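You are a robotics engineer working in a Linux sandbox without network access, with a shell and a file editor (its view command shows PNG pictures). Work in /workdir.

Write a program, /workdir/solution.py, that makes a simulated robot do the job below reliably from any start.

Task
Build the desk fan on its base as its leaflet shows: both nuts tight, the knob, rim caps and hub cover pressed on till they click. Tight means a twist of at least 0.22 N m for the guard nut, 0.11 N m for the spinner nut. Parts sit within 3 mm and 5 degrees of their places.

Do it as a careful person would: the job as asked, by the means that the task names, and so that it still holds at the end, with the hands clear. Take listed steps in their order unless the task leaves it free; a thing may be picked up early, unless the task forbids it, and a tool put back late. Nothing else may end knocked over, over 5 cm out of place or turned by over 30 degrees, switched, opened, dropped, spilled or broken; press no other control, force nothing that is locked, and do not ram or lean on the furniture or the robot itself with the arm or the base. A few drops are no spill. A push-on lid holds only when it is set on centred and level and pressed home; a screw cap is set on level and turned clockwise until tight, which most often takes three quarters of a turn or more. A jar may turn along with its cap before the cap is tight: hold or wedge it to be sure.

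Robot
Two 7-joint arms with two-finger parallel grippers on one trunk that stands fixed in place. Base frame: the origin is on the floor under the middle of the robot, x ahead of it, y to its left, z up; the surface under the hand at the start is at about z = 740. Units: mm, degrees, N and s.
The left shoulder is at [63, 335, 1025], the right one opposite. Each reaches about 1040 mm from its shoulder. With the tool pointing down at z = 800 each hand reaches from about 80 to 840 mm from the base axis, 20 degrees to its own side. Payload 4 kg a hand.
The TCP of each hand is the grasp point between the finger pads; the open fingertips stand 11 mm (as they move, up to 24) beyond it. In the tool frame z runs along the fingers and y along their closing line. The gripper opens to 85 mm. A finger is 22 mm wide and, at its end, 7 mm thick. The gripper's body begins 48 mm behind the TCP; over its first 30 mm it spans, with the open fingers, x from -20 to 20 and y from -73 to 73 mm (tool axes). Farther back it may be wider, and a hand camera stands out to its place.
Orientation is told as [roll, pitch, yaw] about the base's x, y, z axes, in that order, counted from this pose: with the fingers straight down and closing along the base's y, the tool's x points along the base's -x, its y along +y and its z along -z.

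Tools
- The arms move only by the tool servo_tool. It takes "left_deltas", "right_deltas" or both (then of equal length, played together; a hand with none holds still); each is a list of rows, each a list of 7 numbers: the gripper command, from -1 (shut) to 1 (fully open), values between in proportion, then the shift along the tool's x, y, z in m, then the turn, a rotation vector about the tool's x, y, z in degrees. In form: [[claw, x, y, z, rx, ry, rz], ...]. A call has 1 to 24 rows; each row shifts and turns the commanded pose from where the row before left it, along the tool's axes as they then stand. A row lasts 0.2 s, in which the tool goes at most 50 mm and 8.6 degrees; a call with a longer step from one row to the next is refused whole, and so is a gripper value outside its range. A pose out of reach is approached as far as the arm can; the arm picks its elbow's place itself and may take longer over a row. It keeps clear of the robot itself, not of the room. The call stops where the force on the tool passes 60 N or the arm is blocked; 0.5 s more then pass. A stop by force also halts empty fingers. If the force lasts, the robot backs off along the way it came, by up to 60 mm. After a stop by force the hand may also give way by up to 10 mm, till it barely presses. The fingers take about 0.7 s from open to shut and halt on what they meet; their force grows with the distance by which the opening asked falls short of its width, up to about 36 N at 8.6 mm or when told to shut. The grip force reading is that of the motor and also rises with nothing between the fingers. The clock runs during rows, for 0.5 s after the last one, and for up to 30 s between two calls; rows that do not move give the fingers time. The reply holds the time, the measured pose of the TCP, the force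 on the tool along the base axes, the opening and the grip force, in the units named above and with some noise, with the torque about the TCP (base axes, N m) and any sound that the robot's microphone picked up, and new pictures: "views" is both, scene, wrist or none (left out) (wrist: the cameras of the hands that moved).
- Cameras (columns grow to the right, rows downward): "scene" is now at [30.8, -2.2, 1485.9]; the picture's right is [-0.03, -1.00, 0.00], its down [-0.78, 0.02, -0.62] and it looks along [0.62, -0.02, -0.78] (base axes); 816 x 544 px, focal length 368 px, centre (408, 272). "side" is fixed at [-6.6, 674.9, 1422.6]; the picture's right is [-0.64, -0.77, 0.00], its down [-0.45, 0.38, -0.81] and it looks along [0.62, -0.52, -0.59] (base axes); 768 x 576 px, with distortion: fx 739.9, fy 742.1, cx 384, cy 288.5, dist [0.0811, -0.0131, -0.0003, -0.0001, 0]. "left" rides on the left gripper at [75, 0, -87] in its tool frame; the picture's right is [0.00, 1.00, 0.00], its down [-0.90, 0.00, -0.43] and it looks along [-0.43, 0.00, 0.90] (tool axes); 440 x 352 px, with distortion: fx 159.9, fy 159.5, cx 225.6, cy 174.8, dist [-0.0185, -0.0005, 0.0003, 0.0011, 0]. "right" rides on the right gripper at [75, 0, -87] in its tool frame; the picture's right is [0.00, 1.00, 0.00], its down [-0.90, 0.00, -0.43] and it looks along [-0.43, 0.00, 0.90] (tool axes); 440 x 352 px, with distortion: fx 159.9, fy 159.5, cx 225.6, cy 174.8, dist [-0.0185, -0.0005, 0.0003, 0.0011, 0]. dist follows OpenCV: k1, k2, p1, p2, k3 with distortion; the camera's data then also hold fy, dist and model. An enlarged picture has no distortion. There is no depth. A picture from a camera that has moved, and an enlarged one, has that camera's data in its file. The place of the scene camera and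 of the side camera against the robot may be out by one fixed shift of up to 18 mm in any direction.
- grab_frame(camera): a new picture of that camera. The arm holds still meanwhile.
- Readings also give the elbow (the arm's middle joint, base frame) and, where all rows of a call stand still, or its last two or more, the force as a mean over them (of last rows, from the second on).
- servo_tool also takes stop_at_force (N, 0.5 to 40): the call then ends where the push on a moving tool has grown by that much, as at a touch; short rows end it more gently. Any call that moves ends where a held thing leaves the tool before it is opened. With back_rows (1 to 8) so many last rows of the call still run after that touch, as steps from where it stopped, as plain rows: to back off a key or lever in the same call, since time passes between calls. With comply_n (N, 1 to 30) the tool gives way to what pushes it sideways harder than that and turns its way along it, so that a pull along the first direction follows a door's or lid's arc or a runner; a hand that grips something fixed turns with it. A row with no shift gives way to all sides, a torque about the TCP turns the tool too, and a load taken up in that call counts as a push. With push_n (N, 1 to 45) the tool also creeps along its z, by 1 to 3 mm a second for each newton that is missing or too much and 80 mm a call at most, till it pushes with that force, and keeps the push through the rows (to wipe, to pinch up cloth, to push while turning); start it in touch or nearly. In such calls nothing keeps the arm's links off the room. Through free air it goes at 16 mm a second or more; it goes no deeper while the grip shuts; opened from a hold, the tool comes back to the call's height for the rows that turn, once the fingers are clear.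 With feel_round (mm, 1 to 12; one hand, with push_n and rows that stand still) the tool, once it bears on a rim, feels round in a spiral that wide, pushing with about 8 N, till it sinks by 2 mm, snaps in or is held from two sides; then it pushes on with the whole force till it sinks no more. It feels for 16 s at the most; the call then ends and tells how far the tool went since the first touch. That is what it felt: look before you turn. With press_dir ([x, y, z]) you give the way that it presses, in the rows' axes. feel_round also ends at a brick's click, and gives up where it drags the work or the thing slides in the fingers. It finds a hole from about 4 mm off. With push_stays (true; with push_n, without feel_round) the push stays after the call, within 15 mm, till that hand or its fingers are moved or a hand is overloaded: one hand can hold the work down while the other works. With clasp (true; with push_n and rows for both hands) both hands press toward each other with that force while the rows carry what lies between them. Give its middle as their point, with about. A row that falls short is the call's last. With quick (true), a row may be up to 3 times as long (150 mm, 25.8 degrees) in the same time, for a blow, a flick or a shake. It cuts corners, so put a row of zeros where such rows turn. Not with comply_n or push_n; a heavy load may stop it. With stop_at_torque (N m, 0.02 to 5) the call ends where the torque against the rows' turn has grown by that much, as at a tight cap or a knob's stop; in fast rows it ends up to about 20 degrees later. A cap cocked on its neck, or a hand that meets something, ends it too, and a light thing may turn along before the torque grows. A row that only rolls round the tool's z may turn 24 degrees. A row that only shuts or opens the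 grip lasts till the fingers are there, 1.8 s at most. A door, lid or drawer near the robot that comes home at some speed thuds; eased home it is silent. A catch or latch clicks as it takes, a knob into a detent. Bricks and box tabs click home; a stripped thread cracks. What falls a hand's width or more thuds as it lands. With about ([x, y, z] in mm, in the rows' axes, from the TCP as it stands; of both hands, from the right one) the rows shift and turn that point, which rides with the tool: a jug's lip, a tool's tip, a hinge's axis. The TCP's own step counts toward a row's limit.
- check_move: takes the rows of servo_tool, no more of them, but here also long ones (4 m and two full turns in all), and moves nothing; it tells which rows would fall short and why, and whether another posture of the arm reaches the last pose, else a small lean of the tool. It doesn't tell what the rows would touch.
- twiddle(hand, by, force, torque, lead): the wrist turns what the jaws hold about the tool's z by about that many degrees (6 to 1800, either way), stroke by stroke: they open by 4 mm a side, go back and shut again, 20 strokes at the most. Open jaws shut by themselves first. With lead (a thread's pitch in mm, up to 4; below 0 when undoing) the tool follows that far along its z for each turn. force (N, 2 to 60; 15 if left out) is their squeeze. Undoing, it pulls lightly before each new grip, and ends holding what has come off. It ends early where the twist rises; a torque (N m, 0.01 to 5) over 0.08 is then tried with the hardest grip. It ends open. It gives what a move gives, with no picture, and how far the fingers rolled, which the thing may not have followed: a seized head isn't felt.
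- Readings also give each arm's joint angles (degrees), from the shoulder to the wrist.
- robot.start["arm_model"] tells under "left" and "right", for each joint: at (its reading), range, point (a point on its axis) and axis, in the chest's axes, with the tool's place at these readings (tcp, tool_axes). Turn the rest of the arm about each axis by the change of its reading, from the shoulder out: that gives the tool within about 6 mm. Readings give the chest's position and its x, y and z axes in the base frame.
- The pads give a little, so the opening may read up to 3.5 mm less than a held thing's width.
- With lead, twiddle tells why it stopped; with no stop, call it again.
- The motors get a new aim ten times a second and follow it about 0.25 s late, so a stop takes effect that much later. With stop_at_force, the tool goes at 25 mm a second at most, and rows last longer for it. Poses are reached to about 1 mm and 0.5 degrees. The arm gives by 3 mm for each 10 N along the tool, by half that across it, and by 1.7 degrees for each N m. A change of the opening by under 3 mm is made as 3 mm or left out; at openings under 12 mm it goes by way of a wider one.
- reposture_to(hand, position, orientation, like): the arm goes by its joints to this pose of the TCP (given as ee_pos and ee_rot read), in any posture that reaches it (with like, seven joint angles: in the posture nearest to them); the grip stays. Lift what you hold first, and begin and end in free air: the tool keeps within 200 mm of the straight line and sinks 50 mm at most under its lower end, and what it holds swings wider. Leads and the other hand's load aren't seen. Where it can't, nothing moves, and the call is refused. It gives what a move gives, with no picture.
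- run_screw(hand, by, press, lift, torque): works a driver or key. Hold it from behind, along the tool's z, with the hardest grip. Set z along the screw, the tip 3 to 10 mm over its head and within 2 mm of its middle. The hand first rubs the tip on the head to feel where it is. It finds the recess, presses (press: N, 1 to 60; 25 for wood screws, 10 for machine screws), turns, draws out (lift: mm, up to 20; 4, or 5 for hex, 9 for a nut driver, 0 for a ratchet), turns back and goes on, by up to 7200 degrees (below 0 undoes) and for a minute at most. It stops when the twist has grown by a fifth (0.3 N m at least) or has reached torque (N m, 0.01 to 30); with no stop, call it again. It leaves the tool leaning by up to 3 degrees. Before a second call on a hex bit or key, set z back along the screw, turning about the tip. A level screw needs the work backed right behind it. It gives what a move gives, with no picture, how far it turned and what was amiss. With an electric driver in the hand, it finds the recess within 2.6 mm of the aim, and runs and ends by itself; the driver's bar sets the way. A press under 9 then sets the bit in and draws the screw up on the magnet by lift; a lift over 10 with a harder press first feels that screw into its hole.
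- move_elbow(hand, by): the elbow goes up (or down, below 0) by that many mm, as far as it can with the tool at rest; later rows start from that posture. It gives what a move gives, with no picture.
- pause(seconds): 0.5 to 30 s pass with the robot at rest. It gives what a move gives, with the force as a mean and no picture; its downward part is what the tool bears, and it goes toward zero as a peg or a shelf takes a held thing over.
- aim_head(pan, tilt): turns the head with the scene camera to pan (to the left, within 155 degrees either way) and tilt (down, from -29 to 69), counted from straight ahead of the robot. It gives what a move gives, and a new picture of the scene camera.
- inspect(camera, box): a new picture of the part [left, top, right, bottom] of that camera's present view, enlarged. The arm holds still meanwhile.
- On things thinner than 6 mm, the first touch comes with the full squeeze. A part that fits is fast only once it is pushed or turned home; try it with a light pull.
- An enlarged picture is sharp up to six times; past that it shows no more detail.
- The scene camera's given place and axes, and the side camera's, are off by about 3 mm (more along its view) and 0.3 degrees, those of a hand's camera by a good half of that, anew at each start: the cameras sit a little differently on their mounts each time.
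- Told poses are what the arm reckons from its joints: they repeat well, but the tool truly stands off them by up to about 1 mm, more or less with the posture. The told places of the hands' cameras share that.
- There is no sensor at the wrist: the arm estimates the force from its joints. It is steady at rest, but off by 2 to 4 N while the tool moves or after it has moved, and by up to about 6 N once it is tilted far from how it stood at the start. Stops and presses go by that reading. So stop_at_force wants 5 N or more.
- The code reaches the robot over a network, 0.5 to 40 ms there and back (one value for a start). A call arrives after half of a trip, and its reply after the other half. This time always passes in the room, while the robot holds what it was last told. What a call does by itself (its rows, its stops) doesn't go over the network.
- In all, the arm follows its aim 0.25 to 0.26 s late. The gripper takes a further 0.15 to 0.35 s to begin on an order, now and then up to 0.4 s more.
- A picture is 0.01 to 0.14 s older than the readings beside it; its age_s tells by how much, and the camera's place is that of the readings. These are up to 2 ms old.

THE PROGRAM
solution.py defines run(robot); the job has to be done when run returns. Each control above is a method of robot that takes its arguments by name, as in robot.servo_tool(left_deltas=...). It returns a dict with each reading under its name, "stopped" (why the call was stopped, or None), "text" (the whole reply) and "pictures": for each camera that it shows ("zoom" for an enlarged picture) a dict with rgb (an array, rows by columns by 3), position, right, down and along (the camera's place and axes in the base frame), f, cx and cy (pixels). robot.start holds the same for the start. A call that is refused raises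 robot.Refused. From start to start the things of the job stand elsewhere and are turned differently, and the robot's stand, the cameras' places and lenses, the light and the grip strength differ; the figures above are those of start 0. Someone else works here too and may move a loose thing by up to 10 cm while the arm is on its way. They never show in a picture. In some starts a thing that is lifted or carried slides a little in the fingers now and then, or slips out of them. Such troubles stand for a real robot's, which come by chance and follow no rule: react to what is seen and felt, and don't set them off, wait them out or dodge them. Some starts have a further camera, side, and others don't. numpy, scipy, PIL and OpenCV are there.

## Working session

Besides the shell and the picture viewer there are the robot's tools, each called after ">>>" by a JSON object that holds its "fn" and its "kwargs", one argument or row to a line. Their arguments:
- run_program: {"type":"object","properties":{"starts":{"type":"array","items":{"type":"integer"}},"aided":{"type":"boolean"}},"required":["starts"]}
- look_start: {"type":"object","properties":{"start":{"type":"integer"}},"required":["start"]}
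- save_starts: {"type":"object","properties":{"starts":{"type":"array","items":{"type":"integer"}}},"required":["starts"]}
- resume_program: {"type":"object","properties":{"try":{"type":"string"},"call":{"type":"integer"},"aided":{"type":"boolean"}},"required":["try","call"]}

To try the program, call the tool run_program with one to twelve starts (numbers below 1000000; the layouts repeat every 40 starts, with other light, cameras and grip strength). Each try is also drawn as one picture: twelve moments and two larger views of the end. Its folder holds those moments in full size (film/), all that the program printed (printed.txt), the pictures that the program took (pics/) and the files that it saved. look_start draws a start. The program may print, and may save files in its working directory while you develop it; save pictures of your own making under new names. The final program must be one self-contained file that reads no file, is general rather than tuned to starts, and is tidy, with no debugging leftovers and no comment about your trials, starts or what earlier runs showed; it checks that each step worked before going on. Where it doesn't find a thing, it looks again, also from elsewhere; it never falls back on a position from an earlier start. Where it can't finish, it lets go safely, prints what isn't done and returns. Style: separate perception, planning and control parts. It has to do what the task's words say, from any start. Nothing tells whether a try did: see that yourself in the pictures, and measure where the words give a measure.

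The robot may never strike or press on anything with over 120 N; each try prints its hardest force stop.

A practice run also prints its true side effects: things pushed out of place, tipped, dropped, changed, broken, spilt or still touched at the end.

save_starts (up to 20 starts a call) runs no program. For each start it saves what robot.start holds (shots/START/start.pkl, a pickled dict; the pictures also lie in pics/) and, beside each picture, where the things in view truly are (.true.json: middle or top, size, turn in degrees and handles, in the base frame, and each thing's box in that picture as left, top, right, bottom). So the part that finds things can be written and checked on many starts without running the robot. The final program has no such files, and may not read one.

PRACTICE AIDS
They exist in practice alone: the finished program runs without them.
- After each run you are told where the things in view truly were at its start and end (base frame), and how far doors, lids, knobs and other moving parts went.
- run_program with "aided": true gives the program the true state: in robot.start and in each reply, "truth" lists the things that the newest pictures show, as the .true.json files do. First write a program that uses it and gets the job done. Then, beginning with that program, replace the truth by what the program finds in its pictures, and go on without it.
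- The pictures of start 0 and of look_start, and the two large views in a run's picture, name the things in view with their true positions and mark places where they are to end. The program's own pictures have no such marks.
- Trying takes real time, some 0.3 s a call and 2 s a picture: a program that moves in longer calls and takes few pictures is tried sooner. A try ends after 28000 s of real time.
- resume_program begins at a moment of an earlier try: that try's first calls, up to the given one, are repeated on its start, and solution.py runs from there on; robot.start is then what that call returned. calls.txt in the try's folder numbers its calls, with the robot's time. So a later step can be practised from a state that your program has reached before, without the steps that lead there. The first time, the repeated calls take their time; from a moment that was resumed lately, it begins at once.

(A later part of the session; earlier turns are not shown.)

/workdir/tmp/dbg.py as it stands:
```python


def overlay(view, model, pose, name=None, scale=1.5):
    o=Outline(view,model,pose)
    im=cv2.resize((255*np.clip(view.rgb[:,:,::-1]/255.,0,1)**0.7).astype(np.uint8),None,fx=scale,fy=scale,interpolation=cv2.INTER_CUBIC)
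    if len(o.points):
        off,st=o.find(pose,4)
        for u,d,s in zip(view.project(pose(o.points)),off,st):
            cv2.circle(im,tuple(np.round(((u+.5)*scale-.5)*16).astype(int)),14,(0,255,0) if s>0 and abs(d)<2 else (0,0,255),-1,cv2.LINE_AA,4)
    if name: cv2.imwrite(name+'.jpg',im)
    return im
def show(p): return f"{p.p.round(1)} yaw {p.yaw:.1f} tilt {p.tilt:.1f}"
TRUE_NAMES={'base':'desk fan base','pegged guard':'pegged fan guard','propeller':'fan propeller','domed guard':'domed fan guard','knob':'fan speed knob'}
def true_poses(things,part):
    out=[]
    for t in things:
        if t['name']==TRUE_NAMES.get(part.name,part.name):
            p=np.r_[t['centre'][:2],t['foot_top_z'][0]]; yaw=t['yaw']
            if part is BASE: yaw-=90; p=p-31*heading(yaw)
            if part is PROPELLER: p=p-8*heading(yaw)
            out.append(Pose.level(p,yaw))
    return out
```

```bash
cd /workdir; cat src/h_control.py src/e_survey.py
```

```text
# ============================================================================
# Control: the robot's tools behind a small interface
# ============================================================================

ROW_SHIFT, ROW_TURN, ROW_ROLL, MAX_ROWS = 45.0, 8.0, 22.0, 24
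GENTLY = 12.0                                    # mm a row, near things
STROKE_ROWS = 11
STROKE_FEED = STROKE_ROWS * ROW_ROLL / 360       # the threads have a pitch of 1 mm
TOUCH = 7.0


class Trouble(Exception):
    """A step did not go as it should."""


def row_motion(row):
    """The motion that a row asks for. The robot takes rows to 0.1 mm and 0.01 degrees."""
    return Pose(1000 * np.array(row[1:4]), turn(row[4:]))


class Link:
    """The robot with its newest readings, and the count of the clicks that it has heard."""

    def __init__(self, robot):
        self.robot, self.reading, self.clicks = robot, dict(robot.start), 0

    def call(self, tool, **arguments):
        try:
            reply = getattr(self.robot, tool)(**arguments)
        except self.robot.Refused as refusal:
            raise Trouble(f"{tool} was refused: {refusal}") from None
        self.reading.update(reply)
        self.clicks += any(word in str(reply.get("heard")) for word in ("snap", "click"))
        return reply


class Camera:
    """One camera: takes enlarged pictures of places in the room."""

    def __init__(self, link, name):
        self.link, self.name = link, name
        self.whole = link.robot.start["pictures"][name]
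        self.mount, self.gains = Pose(), np.ones(3)

    def pose(self):
        return camera_pose(self.whole)

    def screens(self):
        return []

    def view(self, picture):
        return View(picture, self.mount, self.gains, self.screens())

    def look(self, points=None):
        """A view that just holds these points, or all that the camera sees."""
        size = np.array(self.whole["rgb"].shape[1::-1])
        low, high = np.zeros(2), size.astype(float)
        if points is not None:
            local = (self.pose() @ self.mount).inverse()(points)
            pixels = (local[:, :2] / np.maximum(local[:, 2:], 10) * self.whole["f"]
                      + [self.whole["cx"], self.whole["cy"]])
            pixels = np.clip(pixels, 0, size)
            span = size * np.clip((np.ptp(pixels, axis=0) / size).max(), 1 / 6, 1)
            low = np.clip((pixels.min(0) + pixels.max(0) - span) / 2, 0, size - span)
            high = low + span
        box = [int(round(v)) for v in (*low, *high)]
        return self.view(self.link.call("inspect", camera=self.name, box=box)["pictures"]["zoom"])


class HeadCamera(Camera):

    def aim(self, pan, tilt):
        self.whole = self.link.call("aim_head", pan=pan, tilt=tilt)["pictures"]["scene"]


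class HandCamera(Camera):

    def __init__(self, link, arm):
        super().__init__(link, arm.side)
        self.arm = arm
        self.in_tool = arm.pose.inverse() @ camera_pose(self.whole)

    def pose(self):
        return self.arm.pose @ self.in_tool

    def screens(self):
        return [(hand_solids(self.arm.opening), self.arm.pose)]


class Arm:
    """One arm: straight moves of its tool, its gripper, and its camera."""

    def __init__(self, link, side):
        self.link, self.side = link, side
        model = link.robot.start["arm_model"][side]
        self.reach = Reach(model, np.array(link.reading["chest position"]))
        self.wrist_sense = -np.sign(np.dot(model["axis"][6], model["tool_axes"][2]))
        self.claw, self.aim = 1.0, self.pose
        self.held, self.grasp = None, None
        self.camera = HandCamera(link, self)

    def read(self, name):
        return np.array(self.link.reading[f"{self.side}_{name}"], float)

    @property
    def pose(self):
        attitude = Rotation.from_euler("xyz", self.read("ee_rot"), degrees=True).as_matrix()
        return Pose(self.read("ee_pos"), attitude @ FINGERS_DOWN)

    @property
    def opening(self):
        return float(self.read("gripper_width"))

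    @property
    def push(self):
        return float(self.read("wrist_force")[2])

    @property
    def wrist(self):
        """The last joint's angle, counted the way the tool's yaw is."""
        return float(self.wrist_sense * self.read("joint angles")[6])

    @property
    def lean(self):
        return 180 - self.aim.tilt

    @property
    def swivel(self):
        """How far the elbow has swung from the top."""
        joints = self.read("joint angles")
        return abs(joints[2]) if joints[1] > 0 else 180.0

    @property
    def is_gripping(self):
        """Whether something keeps the fingers wider than they were told."""
        return self.opening > (self.claw + 1) * 42.5 + 2.0

    def holds(self, part):
        return abs(self.opening - part.width) < 2.0

    def _yaw_change(self, target):
        """The way round to the target's yaw that keeps the last joint within its range."""
        change = wrap(yaw_and_tilt(target)[0] - yaw_and_tilt(self.aim)[0])
        outward = self.reach.outward
        swing = wrap(bearing(outward(target.p)) - bearing(outward(self.aim.p)))
        if abs(change) < 10 and abs(swing) < 10:
            return change
        return min((change - 360, change, change + 360), key=lambda c: abs(self.wrist + c - swing))

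    def rows_to(self, target, step=ROW_SHIFT):
        start = self.aim
        (yaw, tilt), (_, end_tilt) = yaw_and_tilt(start), yaw_and_tilt(target)
        change = self._yaw_change(target)
        count = int(np.ceil(max(np.linalg.norm(target.p - start.p) / step, 1e-3,
                                (abs(change) + np.linalg.norm(end_tilt - tilt)) / ROW_TURN)))
        rows, before = [], start
        for share in np.arange(1, count + 1) / count:
            pose = Pose(start.p + share * (target.p - start.p),
                        turn(tilt + share * (end_tilt - tilt)) @ turn(UP * (yaw + share * change))
                        @ FINGERS_DOWN)
            change_in_tool = before.inverse() @ pose
            rows.append([self.claw, *np.round(change_in_tool.p / 1000, 4),
                         *np.round(rotvec_of(change_in_tool.R), 2)])
            before = before @ row_motion(rows[-1])
        return rows

    def play(self, rows, **options):
        """Runs rows; gives the reason for a stop, or None."""
        for first in range(0, len(rows), MAX_ROWS):
            batch = [[float(v) for v in row] for row in rows[first:first + MAX_ROWS]]
            reply = self.link.call("servo_tool", **{f"{self.side}_deltas": batch}, **options)
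            if reply["stopped"]:
                self.aim = self.pose
                return reply["stopped"]
            for row in batch:
                self.aim = self.aim @ row_motion(row)
        return None

    def still(self, count=1):
        return [[self.claw, 0, 0, 0, 0, 0, 0]] * count

    def move(self, target, step=ROW_SHIFT):
        """A move through free air that has to arrive, with whatever the hand holds.

        Each arrival also draws the aim toward the reading, so that the two do not drift apart.
        """
        for _ in range(3):
            stopped = self.play(self.rows_to(target, step) + self.still())
            if stopped:
                raise Trouble(f"the {self.side} arm was stopped: {stopped}")
            if self.held and not self.is_gripping:
                raise Trouble(f"the {self.held.name} has left the fingers")
            miss = np.r_[self.pose.p - target.p, rotvec_of(self.pose.R @ target.R.T)]
            arrived = np.linalg.norm(miss[:3]) < 1.6 and np.linalg.norm(miss[3:]) < 1.0
            self.aim = self.aim.nudged(miss * (0.4 if arrived else 0.9))
            if arrived:
                return
        if np.linalg.norm(miss[:3]) > 4 or np.linalg.norm(miss[3:]) > 2:
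            raise Trouble(f"the {self.side} arm does not reach {target.p.round()}")

    def rise(self, z=TRAVEL_Z, step=ROW_SHIFT):
        if self.aim.p[2] < z - 1:
            self.move(self.reach.above(self.aim, z), step)

    def is_over(self, target):
        return (np.linalg.norm((target.p - self.aim.p)[:2]) < 20
                and abs(self._yaw_change(target)) < 15)

    def travel(self, target):
        """Up, across over everything on the table, and down to the target."""
        if not self.is_over(target):
            self.rise()
            if self.swivel > 80 and self.lean < 2:
                self.right_elbow()
            if target.p[2] < TRAVEL_Z - 1:
                self.move(self.reach.above(target, TRAVEL_Z))
        self.move(target, GENTLY if target.p[2] < TRAVEL_Z - 1 else ROW_SHIFT)

    def right_elbow(self):
        """High up, brings the elbow back on top: swung far round, it limits the reach."""
        self.rise(REST_Z)
        like = self.reach.elbow_up(self.aim.p) + [float(self.read("joint angles")[6])]
        try:
            self.link.call("reposture_to", hand=self.side, position=self.read("ee_pos").tolist(),
                           orientation=self.read("ee_rot").tolist(), like=like)
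        except Trouble:
            self.link.call("move_elbow", hand=self.side, by=200)
        self.aim = self.pose

    def park(self):
        rest = self.reach.over(np.array([400, 480 * np.sign(self.reach.shoulder[1]), 0]), REST_Z)
        if np.linalg.norm(self.aim.p - rest.p) > 5:
            self.travel(rest)
            if self.swivel > 25:
                self.right_elbow()

    def feel(self, target, force=TOUCH, step=4.0):
        """Moves toward the target till something is touched; tells whether it was."""
        return self.play(self.rows_to(target, step), stop_at_force=force) is not None

    def lower(self, target, forces, low_enough, step=4.0):
        """Feels down to the target. Stopped above a height, it goes on with the next force."""
        for force in forces:
            touched = self.feel(target, force, step)
            if not touched or self.pose.p[2] < low_enough:
                break
        return touched

    def is_caught(self):
        """Eases off and pulls lightly: tells whether the held part is fast on something."""
        self.play(self.rows_to(self.pose.shifted(UP * 2.5), 2.5) + self.still())
        start = self.aim
        if not self.feel(start.shifted(UP * 10), 6, step=1.5):
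            return False
        self.play(self.rows_to(start, 2.5))
        return True

    def pull_free(self):
        """A long, steady pull on a held part that sticks. It is let go if it does not come."""
        start = self.aim
        for _ in range(30):
            risen = min(self.pose.p[2] - start.p[2], 10)
            self.play(self.rows_to(start.shifted(UP * (risen + 10)), 2) + self.still(15))
            if self.pose.p[2] > start.p[2] + 17:
                return
        self.play(self.rows_to(start, 2))
        self.let_go(self.held)
        raise Trouble("a part does not come off the tray")

    def _push_down(self, rows, force, **options):
        self.play(self.still(rows), push_n=force, press_dir=(-UP @ self.aim.R).tolist(), **options)
        self.aim = self.pose

    def bear_down(self, force):
        """Pushes straight down, and keeps that up while the other hand works."""
        self._push_down(8, force, push_stays=True)

    def feel_round(self):
        """With the held part on the brink of its seat, feels round till it sinks."""
        self._push_down(2, 8, feel_round=3)

    def set_opening(self, opening):
        """The opening that the fingers take with the next rows."""
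        self.claw = float(np.clip(opening / 42.5 - 1, -1, 1))

    def grip(self, opening):
        self.set_opening(opening)
        self.play(self.still())

    def let_go(self, part):
        self.held = None
        self.grip(part.width + FINGER_ROOM)

    def stroke_yaw(self):
        """The yaw from which a stroke stays in the middle of the last joint's range."""
        return yaw_and_tilt(self.aim)[0] + STROKE_ROWS * ROW_ROLL / 2 - self.wrist

    def stroke(self, width, feed):
        """A light grip turns a nut clockwise and follows it down; the open jaws turn back."""
        sinks = np.diff(np.round(np.linspace(0, feed, STROKE_ROWS + 1) / 1000, 4))
        self.set_opening(width - 3)
        rows = self.still() + [[self.claw, 0, 0, sink, 0, 0, ROW_ROLL] for sink in sinks]
        self.set_opening(width + FINGER_ROOM)
        rows += self.still() + [[self.claw, 0, 0, 0, 0, 0, -ROW_ROLL]] * STROKE_ROWS
        stopped = self.play(rows)
        if stopped:
            raise Trouble(f"the {self.side} arm was stopped: {stopped}")

    def twiddle(self, by, torque):
        """Turns a nut on with the wrist's own strokes; tells whether it came to a stop."""
        reply = self.link.call("twiddle", hand=self.side, by=by, torque=torque, lead=1.0)
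        self.aim = self.pose
        self.set_opening(self.opening)
        return bool(reply["stopped"])


# ============================================================================
# Perception, coarse: a plan of the table, and spotting parts on it by their tones
# ============================================================================

FLOOR_Z, TABLE_Z, TRAY_Z, RIM_Z, CLUTTER_Z = 0.0, 740.0, 744.0, 751.0, 1010.0
TABLE_TINT = np.array([1.02, 1.0, 0.905])
CELL = 2.0
PLAN = np.dstack(np.meshgrid(np.arange(160, 1060, CELL), np.arange(-700, 700, CELL), indexing="ij"))


def plan_points(z):
    return np.dstack([PLAN, np.broadcast_to(z, PLAN.shape[:2])])


def plan_cells(points):
    cells = np.round((np.asarray(points)[..., :2] - PLAN[0, 0]) / CELL).astype(int)
    cells = np.clip(cells, 0, np.array(PLAN.shape[:2]) - 1)
    return cells[..., 0], cells[..., 1]


def grown(mask, by):
    """A mask of the plan, wider by so many mm all round; narrower if below 0."""
    if by < 0:
        return ~grown(~mask, -by)
    return cv2.distanceTransform(np.uint8(~mask), cv2.DIST_L2, 5) * CELL <= by


def spanned(mask):
    """A mask of the plan with all that lies between its cells."""
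    filled = np.uint8(mask)
    if mask.any():
        cv2.fillConvexPoly(filled, cv2.convexHull(cv2.findNonZero(filled)), 1)
    return filled > 0


def ramp(values, zero, one):
    return np.clip((values - zero) / (one - zero), 0, 1)


def colour_gains(view, points):
    """Gains that take a camera's colour cast out, from points that are mostly bare table."""
    pixels = view.project(points)
    pixels = np.round(pixels[view.shows(pixels)]).astype(int)
    if len(pixels) < 100:
        return np.ones(3)
    colours = view.picture["rgb"][pixels[:, 1], pixels[:, 0]].astype(float)
    order = np.argsort(colours.sum(1))
    table = np.median(colours[order[len(order) // 2:len(order) * 4 // 5]], axis=0) + 1
    return TABLE_TINT * table.mean() / table


def colours_at(view, points):
    """Log brightness, blueness and greenness at a grid of points, and which of them show."""
    pixels = view.project(points)
    red, green, blue = np.moveaxis(np.log(view.sample(view.rgb, pixels) + 6), 2, 0)
    return (red + green + blue) / 3, blue - red, green - (red + blue) / 2, view.shows(pixels)


def level_cut(view, z):
    """The picture laid out on the level z."""
    return colours_at(view, plan_points(z))


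def hue(tone, blue, green):
    """How well colours suit a tone, whatever their brightness."""
    if tone == ORANGE:
        return ramp(blue, -0.35, -0.65)
    if tone == WHITE:
        return ramp(np.abs(blue), 0.4, 0.25)
    greenness = ramp(green, 0.04, -0.03) if tone == NAVY else ramp(green, -0.01, 0.05)
    return ramp(blue, 0.15, 0.4) * greenness


def bare_top(light, blue, shown):
    """The largest even, table-coloured stretch."""
    smooth = cv2.GaussianBlur(light, (0, 0), 0.8)
    even = cv2.morphologyEx(smooth, cv2.MORPH_GRADIENT, np.ones((3, 3), np.uint8)) < 0.07
    tinted = np.abs(cv2.GaussianBlur(blue, (0, 0), 2) + 0.12) < 0.09
    labels, count = ndimage.label(grown(even & tinted & shown, -4))
    if not count:
        return shown
    return grown(labels == np.bincount(labels[labels > 0]).argmax(), 6)


def daylight(light, bare):
    """The brightness that the bare table has, or would have, in each cell."""
    weight = np.float32(bare) + 1e-4
    small = [cv2.GaussianBlur(cv2.resize(m, None, fx=0.1, fy=0.1, interpolation=cv2.INTER_AREA),
                              (0, 0), 4) for m in (light * weight, weight)]
    return cv2.resize(small[0] / small[1], light.shape[::-1])


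def _oblong(light, centre, size, angle):
    """The cells of a dark oblong, with its rough sides drawn in onto clear edges."""
    best_score, best = -np.inf, None
    rulers = [np.arange(-side / 2 - 10, side / 2 + 10) for side in size]
    for yaw in angle + np.arange(-4, 4.1, 0.5):
        axes = np.array([heading(yaw)[:2], heading(yaw + 90)[:2]])
        spots = (centre + np.dstack(np.meshgrid(*rulers, indexing="ij")) @ axes - PLAN[0, 0]) / CELL
        patch = cv2.remap(light, np.float32(spots[..., 1]), np.float32(spots[..., 0]),
                          cv2.INTER_LINEAR, borderMode=cv2.BORDER_REPLICATE)
        score, low, high = 0.0, [], []
        for ruler, lines in zip(rulers, (patch, patch.T)):
            rise = np.clip(lines[4:] - lines[:-4], -0.3, 0.3)[:, 30:-30].mean(1)
            rise *= 1 - 0.02 * np.clip(np.abs(ruler[2:-2]) - ruler[-40], 0, None)
            low.append(ruler[2:52][rise[:50].argmin()])
            high.append(ruler[-52:-2][rise[-50:].argmax()])
            score += rise[-50:].max() - rise[:50].min()
        if score > best_score:
            best_score, best = score, (axes, low, high)
    axes, low, high = best
    local = (PLAN - centre) @ axes.T
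    return ((local >= low) & (local <= high)).all(2)


class Table:
    """A plan of the table from an overview: bare top, trays, and the area where parts may lie.

    Between that area and the robot there is free air; on its other sides anything may stand.
    """

    def __init__(self, view):
        light, blue, _, shown = level_cut(view, TABLE_Z)
        self.bare = bare_top(light, blue, shown)
        self.floor = np.full(light.shape, TABLE_Z)
        trays = self._trays(view, daylight(light, self.bare))
        self.floor[grown(trays, 1)] = RIM_Z
        self.floor[grown(trays, -5)] = TRAY_Z
        self.trays = trays
        closed = grown(grown(np.pad(self.bare | spanned(trays), 50), 90), -88)[50:-50, 50:-50]
        self.area = ndimage.binary_fill_holes(closed)
        self.floor[~self.area] = CLUTTER_Z
        in_front = (np.cumsum(self.area, axis=0) == 0) & self.area.any(0)
        self.floor[in_front & (np.abs(PLAN[..., 1]) < 480)] = FLOOR_Z

    @staticmethod
    def _trays(view, daylight_level):
        """Dark grey oblongs, taken where both their foot and their rim are dark in the picture."""
        (foot, blue, _, shown), rim = level_cut(view, TABLE_Z), level_cut(view, RIM_Z)[0]
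        light = np.maximum(foot, rim) - daylight_level
        dark = shown & (light < -0.25) & (blue > -0.06) & (blue < 0.3)
        labels, count = ndimage.label(grown(grown(dark, -8), 8))
        trays = np.zeros(dark.shape, bool)
        for label in range(1, count + 1):
            spots = np.float32(PLAN[labels == label])
            if len(spots) * CELL ** 2 > 15000:
                centre, size, angle = cv2.minAreaRect(spots)
                if 200 < min(size) and max(size) < 450:
                    trays |= _oblong(light, np.array(centre), size, angle)
        return trays

    def covers(self, other):
        """Whether this plan misses nothing of another, so that it can take its place."""
        return (self.trays.sum() > 0.93 * other.trays.sum()
                and self.area.sum() > 0.93 * other.area.sum())

    def height(self, points):
        return self.floor[plan_cells(points)]

    def ground(self, point):
        """The height at which a thing stands here."""
        return TRAY_Z if self.trays[plan_cells(point)] else TABLE_Z

    def on_edge(self, part, point):
        """Whether a part here may lie across a tray's rim."""
        under = self.trays[plan_cells(point + [heading(a) * (part.radius - 8) * 0.9
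                                               for a in range(0, 360, 20)])]
        return bool(under.any() and not under.all())


class Spotter:
    """Spots parts in one view of the table, by rings of their tones.

    With a relief (the heights of known things, by cell) it spots them on top of those things.
    With slack, a ring may be that far out of its place, as on a part that leans.
    """

    def __init__(self, view, table, relief=None, slack=0.0):
        self.view, self.table, self.cuts = view, table, {}
        self.leeway = np.ones((int(2 * slack / CELL) + 1,) * 2, np.uint8)
        self.relief = np.zeros(PLAN.shape[:2]) if relief is None else relief
        light, blue, _, shown = level_cut(view, TABLE_Z)
        self.daylight = daylight(light, bare_top(light, blue, shown & table.area))

    def tone(self, tone, z):
        """How surely the picture shows this tone at the height z over each cell."""
        if z not in self.cuts:
            self.cuts[z] = level_cut(self.view, np.maximum(self.relief, TRAY_Z) + z)
        light, blue, green, shown = self.cuts[z]
        light, suits = light - self.daylight, shown * hue(tone, blue, green)
        if tone == WHITE:
            return suits * ramp(light, -0.05, 0.15) \
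                * np.maximum(ramp(blue, -0.11, -0.07), ramp(light, 0.12, 0.25))
        return suits * ramp(light, -0.75, -0.5) if tone == AZURE else suits

    def scores(self, part):
        score = np.float32(self.table.area & (PLAN[..., 0] < 900))
        for tone, z, inner, outer, worst, best in part.marks:
            steps = CELL * np.arange(-(outer // CELL), outer // CELL + 1)
            distance = np.hypot(*np.meshgrid(steps, steps))
            ring = np.float32((distance >= inner) & (distance <= outer))
            at_best = cv2.dilate if best > worst else cv2.erode
            shown = at_best(np.float32(self.tone(tone, z)), self.leeway)
            share = cv2.filter2D(shown, -1, ring / ring.sum())
            score = score * ramp(share, worst, best) * (1 + 0.1 * np.sign(best - worst) * share)
        return score

    def _is_new(self, part, point, known):
        """Whether no known thing hides a part at a point, or is what shows there in its tone."""
        eye, top = self.view.pose.p, point + UP * part.marks[0][1]
        sights = unit(np.r_[[top], top + _ring(1, 1)[0] * min(0.6 * part.radius, 12)] - eye)
        depths, _ = first_hit(eye, sights, [(p.cover, at) for p, at in known] + self.view.screens)
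        _, tones = first_hit(eye, sights, [(p.solids, at) for p, at in known])
        clear_for = np.linalg.norm(top - eye) if point[2] > RIM_Z else np.inf
        mistaken = tones[0] == part.tone or (tones == part.tone).mean() > 0.3
        return depths[0] >= clear_for and not mistaken

    def spot(self, part, known, count, ruled_out=()):
        """Up to count places where the part seems to stand, best first, beside the known things."""
        score, found = self.scores(part), []
        for point in ruled_out:
            score[np.linalg.norm(PLAN - point[:2], axis=2) < 14] = 0
        for _ in range(count + 12):
            cell = np.unravel_index(score.argmax(), score.shape)
            if score[cell] < 0.3 or len(found) == count:
                break
            point = np.r_[PLAN[cell], max(self.table.ground(PLAN[cell]), self.relief[cell])]
            if self._is_new(part, point, known):
                found.append(Pose(point))
            score[np.linalg.norm(PLAN - PLAN[cell], axis=2) < min(1.8 * part.radius, 60)] = 0
        return found
```

```bash
cd /workdir; ls runs/058_start6 runs/058_start11 runs/058_start33 | head -120; cat tmp/dshow.py tmp/inject2.py tmp/salt.py tmp/ol.py tmp/trace.py
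```

```text
runs/058_start11:
calls.txt
d1_head.pkl
d1_over.pkl
d1_r-110.pkl
d1_r0.pkl
d1_r110.pkl
d3_head.pkl
d3_over.pkl
d3_r-110.pkl
d3_r0.pkl
d3_r110.pkl
d4_head.pkl
d4_over.pkl
d4_r-110.pkl
d4_r0.pkl
d4_r110.pkl
film
film.png
o001_locate_base_base.jpg
o001_locate_base_base.pkl
o002_locate_base.jpg
o002_locate_base.pkl
o003_locate_base.jpg
o003_locate_base.pkl
o004_locate_base.jpg
o004_locate_base.pkl
o005_locate_base.jpg
o005_locate_base.pkl
o006_locate_base.jpg
o006_locate_base.pkl
o007_locate_base.jpg
o007_locate_base.pkl
o008_locate_base.jpg
o008_locate_base.pkl
o009_locate_base.jpg
o009_locate_base.pkl
o010_locate_base.jpg
o010_locate_base.pkl
o011_locate_loose_pegged_guard.jpg
o011_locate_loose_pegged_guard.pkl
o012_locate_loose_pegged_guard.jpg
o012_locate_loose_pegged_guard.pkl
o013_locate_base.jpg
o013_locate_base.pkl
o014_locate_held_pegged_guard.jpg
o014_locate_held_pegged_guard.pkl
o015_locate_base.jpg
o015_locate_base.pkl
o016_locate_seated_pegged_guard.jpg
o016_locate_seated_pegged_guard.pkl
o017_locate_loose_guard_nut.jpg
o017_locate_loose_guard_nut.pkl
o018_locate_loose_guard_nut.jpg
o018_locate_loose_guard_nut.pkl
o019_locate_base.jpg
o019_locate_base.pkl
o020_locate_held_guard_nut.jpg
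o020_locate_held_guard_nut.pkl
o021_locate_base.jpg
o021_locate_base.pkl
o022_locate_base.jpg
o022_locate_base.pkl
o023_locate_base.jpg
o023_locate_base.pkl
o024_locate_seated_guard_nut.jpg
o024_locate_seated_guard_nut.pkl
o025_locate_loose_propeller.jpg
o025_locate_loose_propeller.pkl
o026_locate_loose_propeller.jpg
o026_locate_loose_propeller.pkl
o027_locate_base.jpg
o027_locate_base.pkl
o028_locate_base.jpg
o028_locate_base.pkl
o029_locate_base.jpg
o029_locate_base.pkl
o030_locate_seated_propeller.jpg
o030_locate_seated_propeller.pkl
o031_locate_loose_propeller.jpg
o031_locate_loose_propeller.pkl
o032_locate_loose_propeller.jpg
o032_locate_loose_propeller.pkl
o033_locate_loose_propeller.jpg
o033_locate_loose_propeller.pkl
o034_locate_loose_propeller.jpg
o034_locate_loose_propeller.pkl
o035_locate_base.jpg
o035_locate_base.pkl
o036_locate_base.jpg
o036_locate_base.pkl
o037_locate_base.jpg
o037_locate_base.pkl
o038_locate_seated_propeller.jpg
o038_locate_seated_propeller.pkl
o039_locate_loose_propeller.jpg
o039_locate_loose_propeller.pkl
o040_locate_loose_propeller.jpg
o040_locate_loose_propeller.pkl
o041_locate_loose_propeller.jpg
o041_locate_loose_propeller.pkl
o042_locate_loose_propeller.jpg
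o042_locate_loose_propeller.pkl
o043_locate_base.jpg
o043_locate_base.pkl
o044_locate_base.jpg
o044_locate_base.pkl
o045_locate_base.jpg
o045_locate_base.pkl
o046_locate_base.jpg
o046_locate_base.pkl
o047_locate_seated_propeller.jpg
o047_locate_seated_propeller.pkl
o048_locate_loose_propeller.jpg
o048_locate_loose_propeller.pkl
o049_locate_loose_propeller.jpg
o049_locate_loose_propeller.pkl
o050_locate_loose_propeller.jpg
o050_locate_loose_propeller.pkl
o051_locate_loose_propeller.jpg
import sys,pickle,cv2,numpy as np
rows=[]
for s in sys.argv[1:]:
    row=[]
    for tag in ('head','r0','r110','r-110'):
        d=pickle.load(open(f'runs/{s}_{tag}.pkl','rb'))
        im=cv2.imdecode(d['png'],1)[...,::-1]
        im=cv2.resize(im,(400,int(400*im.shape[0]/im.shape[1])))
        pad=np.zeros((320,400,3),np.uint8); pad[:min(320,im.shape[0])]=im[:320]
        cv2.putText(pad,s[-14:]+' '+tag,(4,14),0,0.5,(0,255,255),1)
        row.append(pad)
    rows.append(np.hstack(row))
cv2.imwrite('tmp/m.png',np.vstack(rows))

# ---- repeated emulated slips of one big part (development only)
_I = dict(rows=None, count=0, rng=None, part=None, shots=0)
_init0 = Job.__init__
def _init(self, robot):
    _init0(self, robot)
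    seed = int(abs(robot.start['left_ee_pos'][0]) * 10) + int(robot.start['pictures']['scene']['rgb'].sum() % 1000) + SALT
    _I['rng'] = np.random.default_rng(seed); _I['part'] = WHICH[seed % len(WHICH)]
    nut = Step(GUARD_NUT, BASE, 157, 113.5, 110)
    self.steps = [LEAFLET[1], nut, LEAFLET[3], LEAFLET[5]]
    self.steps += [s for s in LEAFLET if s.part not in (REAR_GUARD, GUARD_NUT, PROPELLER, DOME)]
Job.__init__ = _init
_take0 = Job.take
def _take(self, arm, thing, *a):
    _take0(self, arm, thing, *a); _I['rows'] = None
    if thing.part is _I['part'] and _I['count'] < DROPS and self.world.stands_level(thing):
        _I['rows'] = int(_I['rng'].integers(8, 24))
Job.take = _take
_play1 = Arm.play
def _play2(self, rows, **o):
    if not self.held or _I['rows'] is None: return _play1(self, rows, **o)
    if o: _I['rows'] = None; return _play1(self, rows, **o)
    if len(rows) <= _I['rows']:
        _I['rows'] -= len(rows); return _play1(self, rows, **o)
    n, _I['rows'] = _I['rows'], None; _I['count'] += 1; _I['fresh'] = True
    rows = [list(r) for r in rows[:n + 3]]
    for r in rows[n:]: r[0] = min(1.0, (self.held.width + 14) / 42.5 - 1)
    _play1(self, rows + [[rows[-1][0], 0, 0, 0, 0, 0, 0]] * 3 + self.still(2))
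    _log(f'DROPPED {self.held.name} at {self.pose.p.round()}')
    return 'emulated'
Arm.play = _play2
def _shot(job, cam, tag, pts=None):
    v = cam.look(pts); pic = v.picture
    pickle.dump(dict(picture={k: x for k, x in pic.items() if k != 'rgb'}, png=cv2.imencode('.jpg', pic['rgb'], [cv2.IMWRITE_JPEG_QUALITY, 96])[1], pose=(v.pose.p, v.pose.R), gains=cam.gains,
        hand=[(h.p, h.R) for _, h in v.screens], truth=job.link.reading.get('truth'), widths=[job.link.reading[k + '_gripper_width'] for k in ('left', 'right')], tools=[job.link.reading[k + '_ee_pos'] for k in ('left', 'right')]), open(tag + '.pkl', 'wb'))
_persist = Job.persist
def _persist2(self, action):
    for attempt in range(60):
        try:
            if attempt:
                self.free_hands()
                if _I.pop('fresh', None):
                    _I['fails'] = 0; name = TRUE_NAMES[_I['part'].name]; self.head.aim(self.pan, 53); self.head.look(TABLE_CORNERS)
                    t = next((t for t in self.link.reading['truth'] if t['name'] == name), None)
                    rel = t and self.world.fan.inverse()(t['centre']).round()
                    print(f"drop {_I['count']} {_I['part'].name}: rel {rel} tilt {t and t['tilt']}")
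                    if t and (t['tilt'] > 6 or t['centre'][2] > 785):
                        c = np.array(t['centre']); tag = f"d{_I['count']}"; arm = self.nearest_arm(c); arm.set_opening(85); _dump(self)
                        pts = c + 125 * np.r_[np.eye(3), -np.eye(3)]
                        _shot(self, self.head, tag + '_head', pts); _shot(self, self.head, tag + '_over', TABLE_CORNERS)
                        for roll in (0, 110, -110):
                            arm.travel(arm.reach.over(c, TRAVEL_Z + 30, roll)); _shot(self, arm.camera, f'{tag}_r{roll}', pts)
                        arm.park()
                if self.surveyed: self.survey()
            return action(attempt > 0)
        except Trouble as trouble:
            _log('>>> Trouble', trouble); _I['fails'] = _I.get('fails', 0) + 1
            if _I['fails'] > GIVE_UP and not _I.get('fresh'): print(f'FAILED: {trouble}'); raise
Job.persist = _persist2

_pending0, _fit00 = Job.pending, Job.fit
def _fit2(self, *a):
    _I['fitting'] = True
    if self.world.built[-1][0] is _I['part']: raise Done
    return _fit00(self, *a)
class Done(Exception): pass
def run(robot):
    job = Job(robot)
    try: job.build()
    except Done: pass
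    except Trouble: print('Not done')
    try: job.free_hands()
    except Trouble: pass
Job.fit = _fit2
Job.pending = lambda self: _pending0(self) if _I.get('fitting') else []
SALT, WHICH, DROPS, GIVE_UP = 2, (REAR_GUARD, PROPELLER, DOME), 5, 3
"""offline loader for trace pkl files"""
import pickle,glob,sys,numpy as np,cv2
sys.path.insert(0,'/workdir/tmp')
exec(''.join(open(f).read() for f in sorted(glob.glob('/workdir/src/[a-z]_*.py')))+open('/workdir/tmp/dbg.py').read())
np.set_printoptions(suppress=True,precision=1,linewidth=200)
PARTS={q.name+t:r for q in (BASE,*SPOTTING_ORDER) for t,r in (('',q),(' lying',q.lying),(' inverted',q.inverted)) if r}
def loadv(f):
    d=pickle.load(open(f,'rb')); pic=dict(d['picture']); pic['rgb']=cv2.imdecode(d['png'],1)
    screens=[]
    for h in d['hand']:
        h=Pose(*h)
        if 'tools' in d: k=int(np.argmin([np.linalg.norm(np.array(t)-h.p) for t in d['tools']]))
        else: k=int(h.p[1]<0)
        screens.append((hand_solids(d['widths'][k]),h)); d['side']=k; d['tool']=h
    v=View(pic,Pose(),d['gains'],screens); v.pose=Pose(*d['pose']); d['view']=v
    if 'members' in d:
        d['near']=[(PARTS[n],Pose(p,R)) for n,p,R in d['near']]
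        d['model']=Model([(PARTS[n],Pose(p,R)) for n,p,R in d['members']],d['near'],[(PARTS[n],Pose(p,R)) for n,p,R in d.get('maybe',[])]); d['start']=Pose(*d['start']); d['fit']=Pose(*d['fit']); d['part']=d['model'].members[0][0]
    return d


# ---------------- development trace (never part of the final file)
import os, time, traceback, pickle
np.set_printoptions(suppress=True, precision=1, linewidth=200)
_T = dict(link=None, n=0)
import builtins
_F = open('trace.txt', 'w', buffering=1)
def _log(*a): builtins.print(f"[{_T['link'].reading['clock']:6.1f} #{_T.get('calls',0)}]", *a, file=_F)
def print(*a):
    _log('>>>', *a)
    if not str(a[0]).startswith('Fitted'): builtins.print(str(a[0])[:110])
def _nm(q): return q.name + ('' if not q.fallen else ' lying' if q is q.upright.lying else ' inverted')
_PARTS = {_nm(r): r for q in (BASE, *SPOTTING_ORDER) for r in (q, q.lying, q.inverted) if r}
def _truth(part, pose):
    tp = true_poses(_T['link'].reading.get('truth') or [], part)
    if not tp: return ''
    t = min(tp, key=lambda t: np.linalg.norm(t.p - pose.p))
    tilt = [u['tilt'] for u in _T['link'].reading['truth'] if u['name'] == TRUE_NAMES.get(part.name, part.name) and np.linalg.norm(np.array(u['centre'][:2]) - t.p[:2]) < 40]
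    return f"err {(pose.p - t.p)}" + (f" TRUETILT {tilt[0]}" if tilt and tilt[0] else '') + (f" yaw {wrap(pose.yaw - t.yaw, part.period):.1f}" if part.period else '')
_call = Link.call
def call(self, tool, **kw):
    _T['link'] = self; _T['calls'] = _T.get('calls', 0) + 1
    r = _call(self, tool, **kw)
    side = 'left' if 'left_deltas' in kw or kw.get('hand') == 'left' else 'right'
    if r.get('stopped') or r.get('heard') or tool == 'twiddle':
        _log('  ', tool, side, 'touch' if 'as much as was asked' in str(r.get('stopped')) else str(r.get('stopped'))[:90], r.get('heard') or '', '| p', np.array(r[side + '_ee_pos']), 'F', np.array(r[side + '_wrist_force']), 'w', r[side + '_gripper_width'], *([r.get('fingers rolled'), r.get('strokes')] if tool == 'twiddle' else []))
    return r
Link.call = call
def _wrap_fit(name):
    f = globals()[name]
    def g(view, what, *a, **k):
        depth = _T.get('depth', 0); _T['depth'] = depth + 1; t0 = time.process_time()
        res = f(view, what, *a, **k); pose, s = res[-2:]
        if name == 'locate_loose': what = res[0]
        _T['depth'] = depth
        if depth == 0:
            model = what if isinstance(what, Model) else Model.of(BASE) if name == 'locate_base' else Model.of(what, a[-1])
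            start = what if name == 'locate_base' else a[0]
            part = model.members[0][0]; _T['n'] += 1; tag = f"o{_T['n']:03d}_{name}_{_nm(part).replace(' ', '_')}"
            _log('  ', tag, show(pose), f"s {s:.2f} moved {pose.p - start.p}", _truth(part, pose), f"cpu {time.process_time() - t0:.1f}")
            overlay(view, model, pose, tag, 1.0)
            if name == 'locate_held':
                fp, fs = fit_pose([view], model, pose, FREE); _log('      free', fp.p - pose.p, f"tilt {fp.tilt:.1f} s {fs:.2f}")
            pickle.dump(dict(name=name, picture=view.picture, pose=(view.pose.p, view.pose.R), gains=view.rgb.sum((0, 1)) / view.picture['rgb'].sum((0, 1)), start=(start.p, start.R), fit=(pose.p, pose.R), support=s,
                members=[(_nm(q), l.p, l.R) for q, l in model.members], maybe=[(_nm(q), l.p, l.R) for q, l in model.maybe], near=[(_nm(q), l.p, l.R) for q, l in model.near], hand=[(h.p, h.R) for _, h in view.screens], truth=_T['link'].reading.get('truth'),
                widths=[_T['link'].reading[k + '_gripper_width'] for k in ('left', 'right')], tools=[_T['link'].reading[k + '_ee_pos'] for k in ('left', 'right')]) | dict(picture={k: v for k, v in view.picture.items() if k != 'rgb'}, png=cv2.imencode('.jpg', view.picture['rgb'], [cv2.IMWRITE_JPEG_QUALITY, 96])[1]), open(tag + '.pkl', 'wb'))
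        return res
    globals()[name] = g
for _n in ('locate', 'locate_loose', 'locate_base', 'locate_held', 'locate_seated', 'locate_turned'): _wrap_fit(_n)
def _wrap_method(cls, name, after=None):
    f = getattr(cls, name)
    def g(self, *a, **k):
        if _T['link'] and not after: _log(name, *[getattr(x, 'side', None) or getattr(getattr(x, 'part', None), 'name', '') for x in a])
        r = f(self, *a, **k)
        if after: after(self, r, *a, **k)
        return r
    setattr(cls, name, g)
for _n in ('find_base', 'draw_base_near', 'calibrate', 'take', 'bear_on', 'set_down', 'put_on', 'press', 'steady', 'screw', 'free_hands', 'survey'): _wrap_method(Job, _n)
_wrap_method(Job, 'calibrate', lambda s, r, arm: _log('   mount', arm.camera.mount.p, rotvec_of(arm.camera.mount.R).round(2).tolist(), show(s.world.fan), _truth(BASE, s.world.fan), 'gains', arm.camera.gains.round(2).tolist()))
_wrap_method(Job, 'find_base', lambda s, r: _log('   head mount', s.head.mount.p))
_wrap_method(Job, 'spot_loose', lambda s, r, v: _log('   loose', [(t.part.name, t.pose.p[:2].round().tolist()) for t in s.world.loose]))
_wrap_method(Job, 'take', lambda s, r, arm, th, *a: _log('   gripped', arm.pose.p, arm.read('ee_rot'), 'w', arm.opening, 'wrist', round(arm.wrist), 'grasp', arm.grasp.p))
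_wrap_method(Arm, 'lower', lambda s, r, t, *a, **k: _log('   lowered', s.side, 'touch', r, 'at', s.pose.p - t.p, 'F', s.read('wrist_force'), 'foot', (s.pose @ s.grasp).p - UP * TABLE_Z if s.held else ''))
_wrap_method(Arm, 'stroke', lambda s, r, *a: _log('   stroke', s.pose.p, 'wrist', round(s.wrist), 'F', s.read('wrist_force'), 'helperF', np.array(s.link.reading[('right' if s.side == 'left' else 'left') + '_wrist_force'])))
_play = Arm.play
def play(self, rows, **o):
    r = _play(self, rows, **o)
    if abs(self.push) > 12 and not r and not o.get('push_stays') and len(rows) > 2 and not getattr(self, 'held', None) is BASE: _log('   push', self.side, self.read('wrist_force'), 'p', self.pose.p)
    return r
Arm.play = play
_move = Arm.move
def move(self, target, *a):
    n = _T.get('calls', 0); rows = len(self.rows_to(target, *a)) + 1
    try: _move(self, target, *a)
    except Trouble:
        _log('   MOVE FAILED', self.side, target.p, self.pose.p - target.p, self.read('joint angles').round(), 'w', self.opening); raise
    if _T['calls'] - n > (rows + 23) // 24: _log('   (move repeated)', self.side, target.p, self.pose.p - target.p, self.read('joint angles').round())
Arm.move = move

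_wrap_method(Arm, 'right_elbow', lambda s, r: _log('   right_elbow', s.side, s.pose.p, s.read('joint angles').round()))
_wrap_method(Arm, 'feel_round', lambda s, r: _log('   FELT ROUND', s.side, 'foot', (s.pose @ s.grasp).p - UP * TABLE_Z, s.read('wrist_force'), [l[:200] for l in s.link.reading['text'].splitlines() if not l.startswith(('left', 'right', 'chest', 'head', 'clock'))]))
_wrap_method(Job, 'search')
_wrap_method(Job, 'look_for', lambda s, r, *a: _log('   look_for', r and (_nm(r.part), r.pose.p)))
_wrap_method(Arm, 'is_caught', lambda s, r: _log('   IS_CAUGHT', r))
_wrap_method(Job, 'set_down', lambda s, r, arm: _log('   set down as', _nm(r.part), r.pose.p, arm.read('ee_rot'), arm.read('joint angles').round()))
def _true_loose(s, r, v):
    _log('   true ', [(t['name'][:9], t['centre'], t['tilt']) for t in s.link.reading.get('truth') or [] if t['name'] in [TRUE_NAMES.get(st.part.name, st.part.name) for st in s.steps[:1]]])
_wrap_method(Job, 'spot_loose', _true_loose)

# ---- state dumps, for resuming
def _pp(p): return None if p is None else (p.p, p.R)
def _dump(job):
    w = job.world; n = _T.get('calls', 0)
    st = dict(start={k: v for k, v in job.link.robot.start.items()}, steps=len(job.steps), fan=_pp(w.fan), built=[(q.name, _pp(l)) for q, l in w.built],
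              loose=[(_nm(t.part), _pp(t.pose)) for t in w.loose], table=w.table and dict(vars(w.table)), clicks=job.link.clicks,
              job={k: v for k, v in vars(job).items() if isinstance(v, (int, float, bool))}, whole=job.head.whole,
              cams=[(_pp(c.mount), c.gains) for c in (job.head, job.arms[0].camera, job.arms[1].camera)],
              arms=[(_pp(a.aim), a.claw, a.held and _nm(a.held), _pp(a.grasp)) for a in job.arms])
    import gzip; pickle.dump(st, gzip.open(f'state_{n}.pkl.gz', 'wb', 1)); _log('   STATE', n)
_free = Job.free_hands
def _free_hands(self):
    _dump(self); return _free(self)
Job.free_hands = _free_hands
_fit = Job.fit
def _fit_step(self, step, again):
    if not again: _dump(self)
    return _fit(self, step, again)
Job.fit = _fit_step
class _Shim:
    def __init__(s, robot, start): s._r, s.start = robot, start
    def __getattr__(s, k): return getattr(s._r, k)
def resumed_job(robot, folder, n):
    import gzip; st = pickle.load(gzip.open(f'/workdir/runs/{folder}/state_{n}.pkl.gz', 'rb'))
    parts = _PARTS; P = lambda t: None if t is None else Pose(*t)
    job = Job(_Shim(robot, st['start'])); w = job.world
    job.link.reading.update(robot.start); job.link.clicks = st['clicks']; _T['link'] = job.link; _T['calls'] = n
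    job.steps = job.steps[len(job.steps) - st['steps']:]; vars(job).update(st['job']); job.head.whole = st['whole']
    w.fan = P(st['fan']); w.built = [(parts[q], P(l)) for q, l in st['built']]; w.loose = [Thing(parts[q], P(l)) for q, l in st['loose']]
    if st['table']: w.table = Table.__new__(Table); vars(w.table).update(st['table'])
    for c, (m, g) in zip((job.head, job.arms[0].camera, job.arms[1].camera), st['cams']): c.mount, c.gains = P(m), g
    for a, (aim, claw, held, grasp) in zip(job.arms, st['arms']): a.aim, a.claw, a.held, a.grasp = P(aim), claw, parts.get(held), P(grasp)
    return job
```

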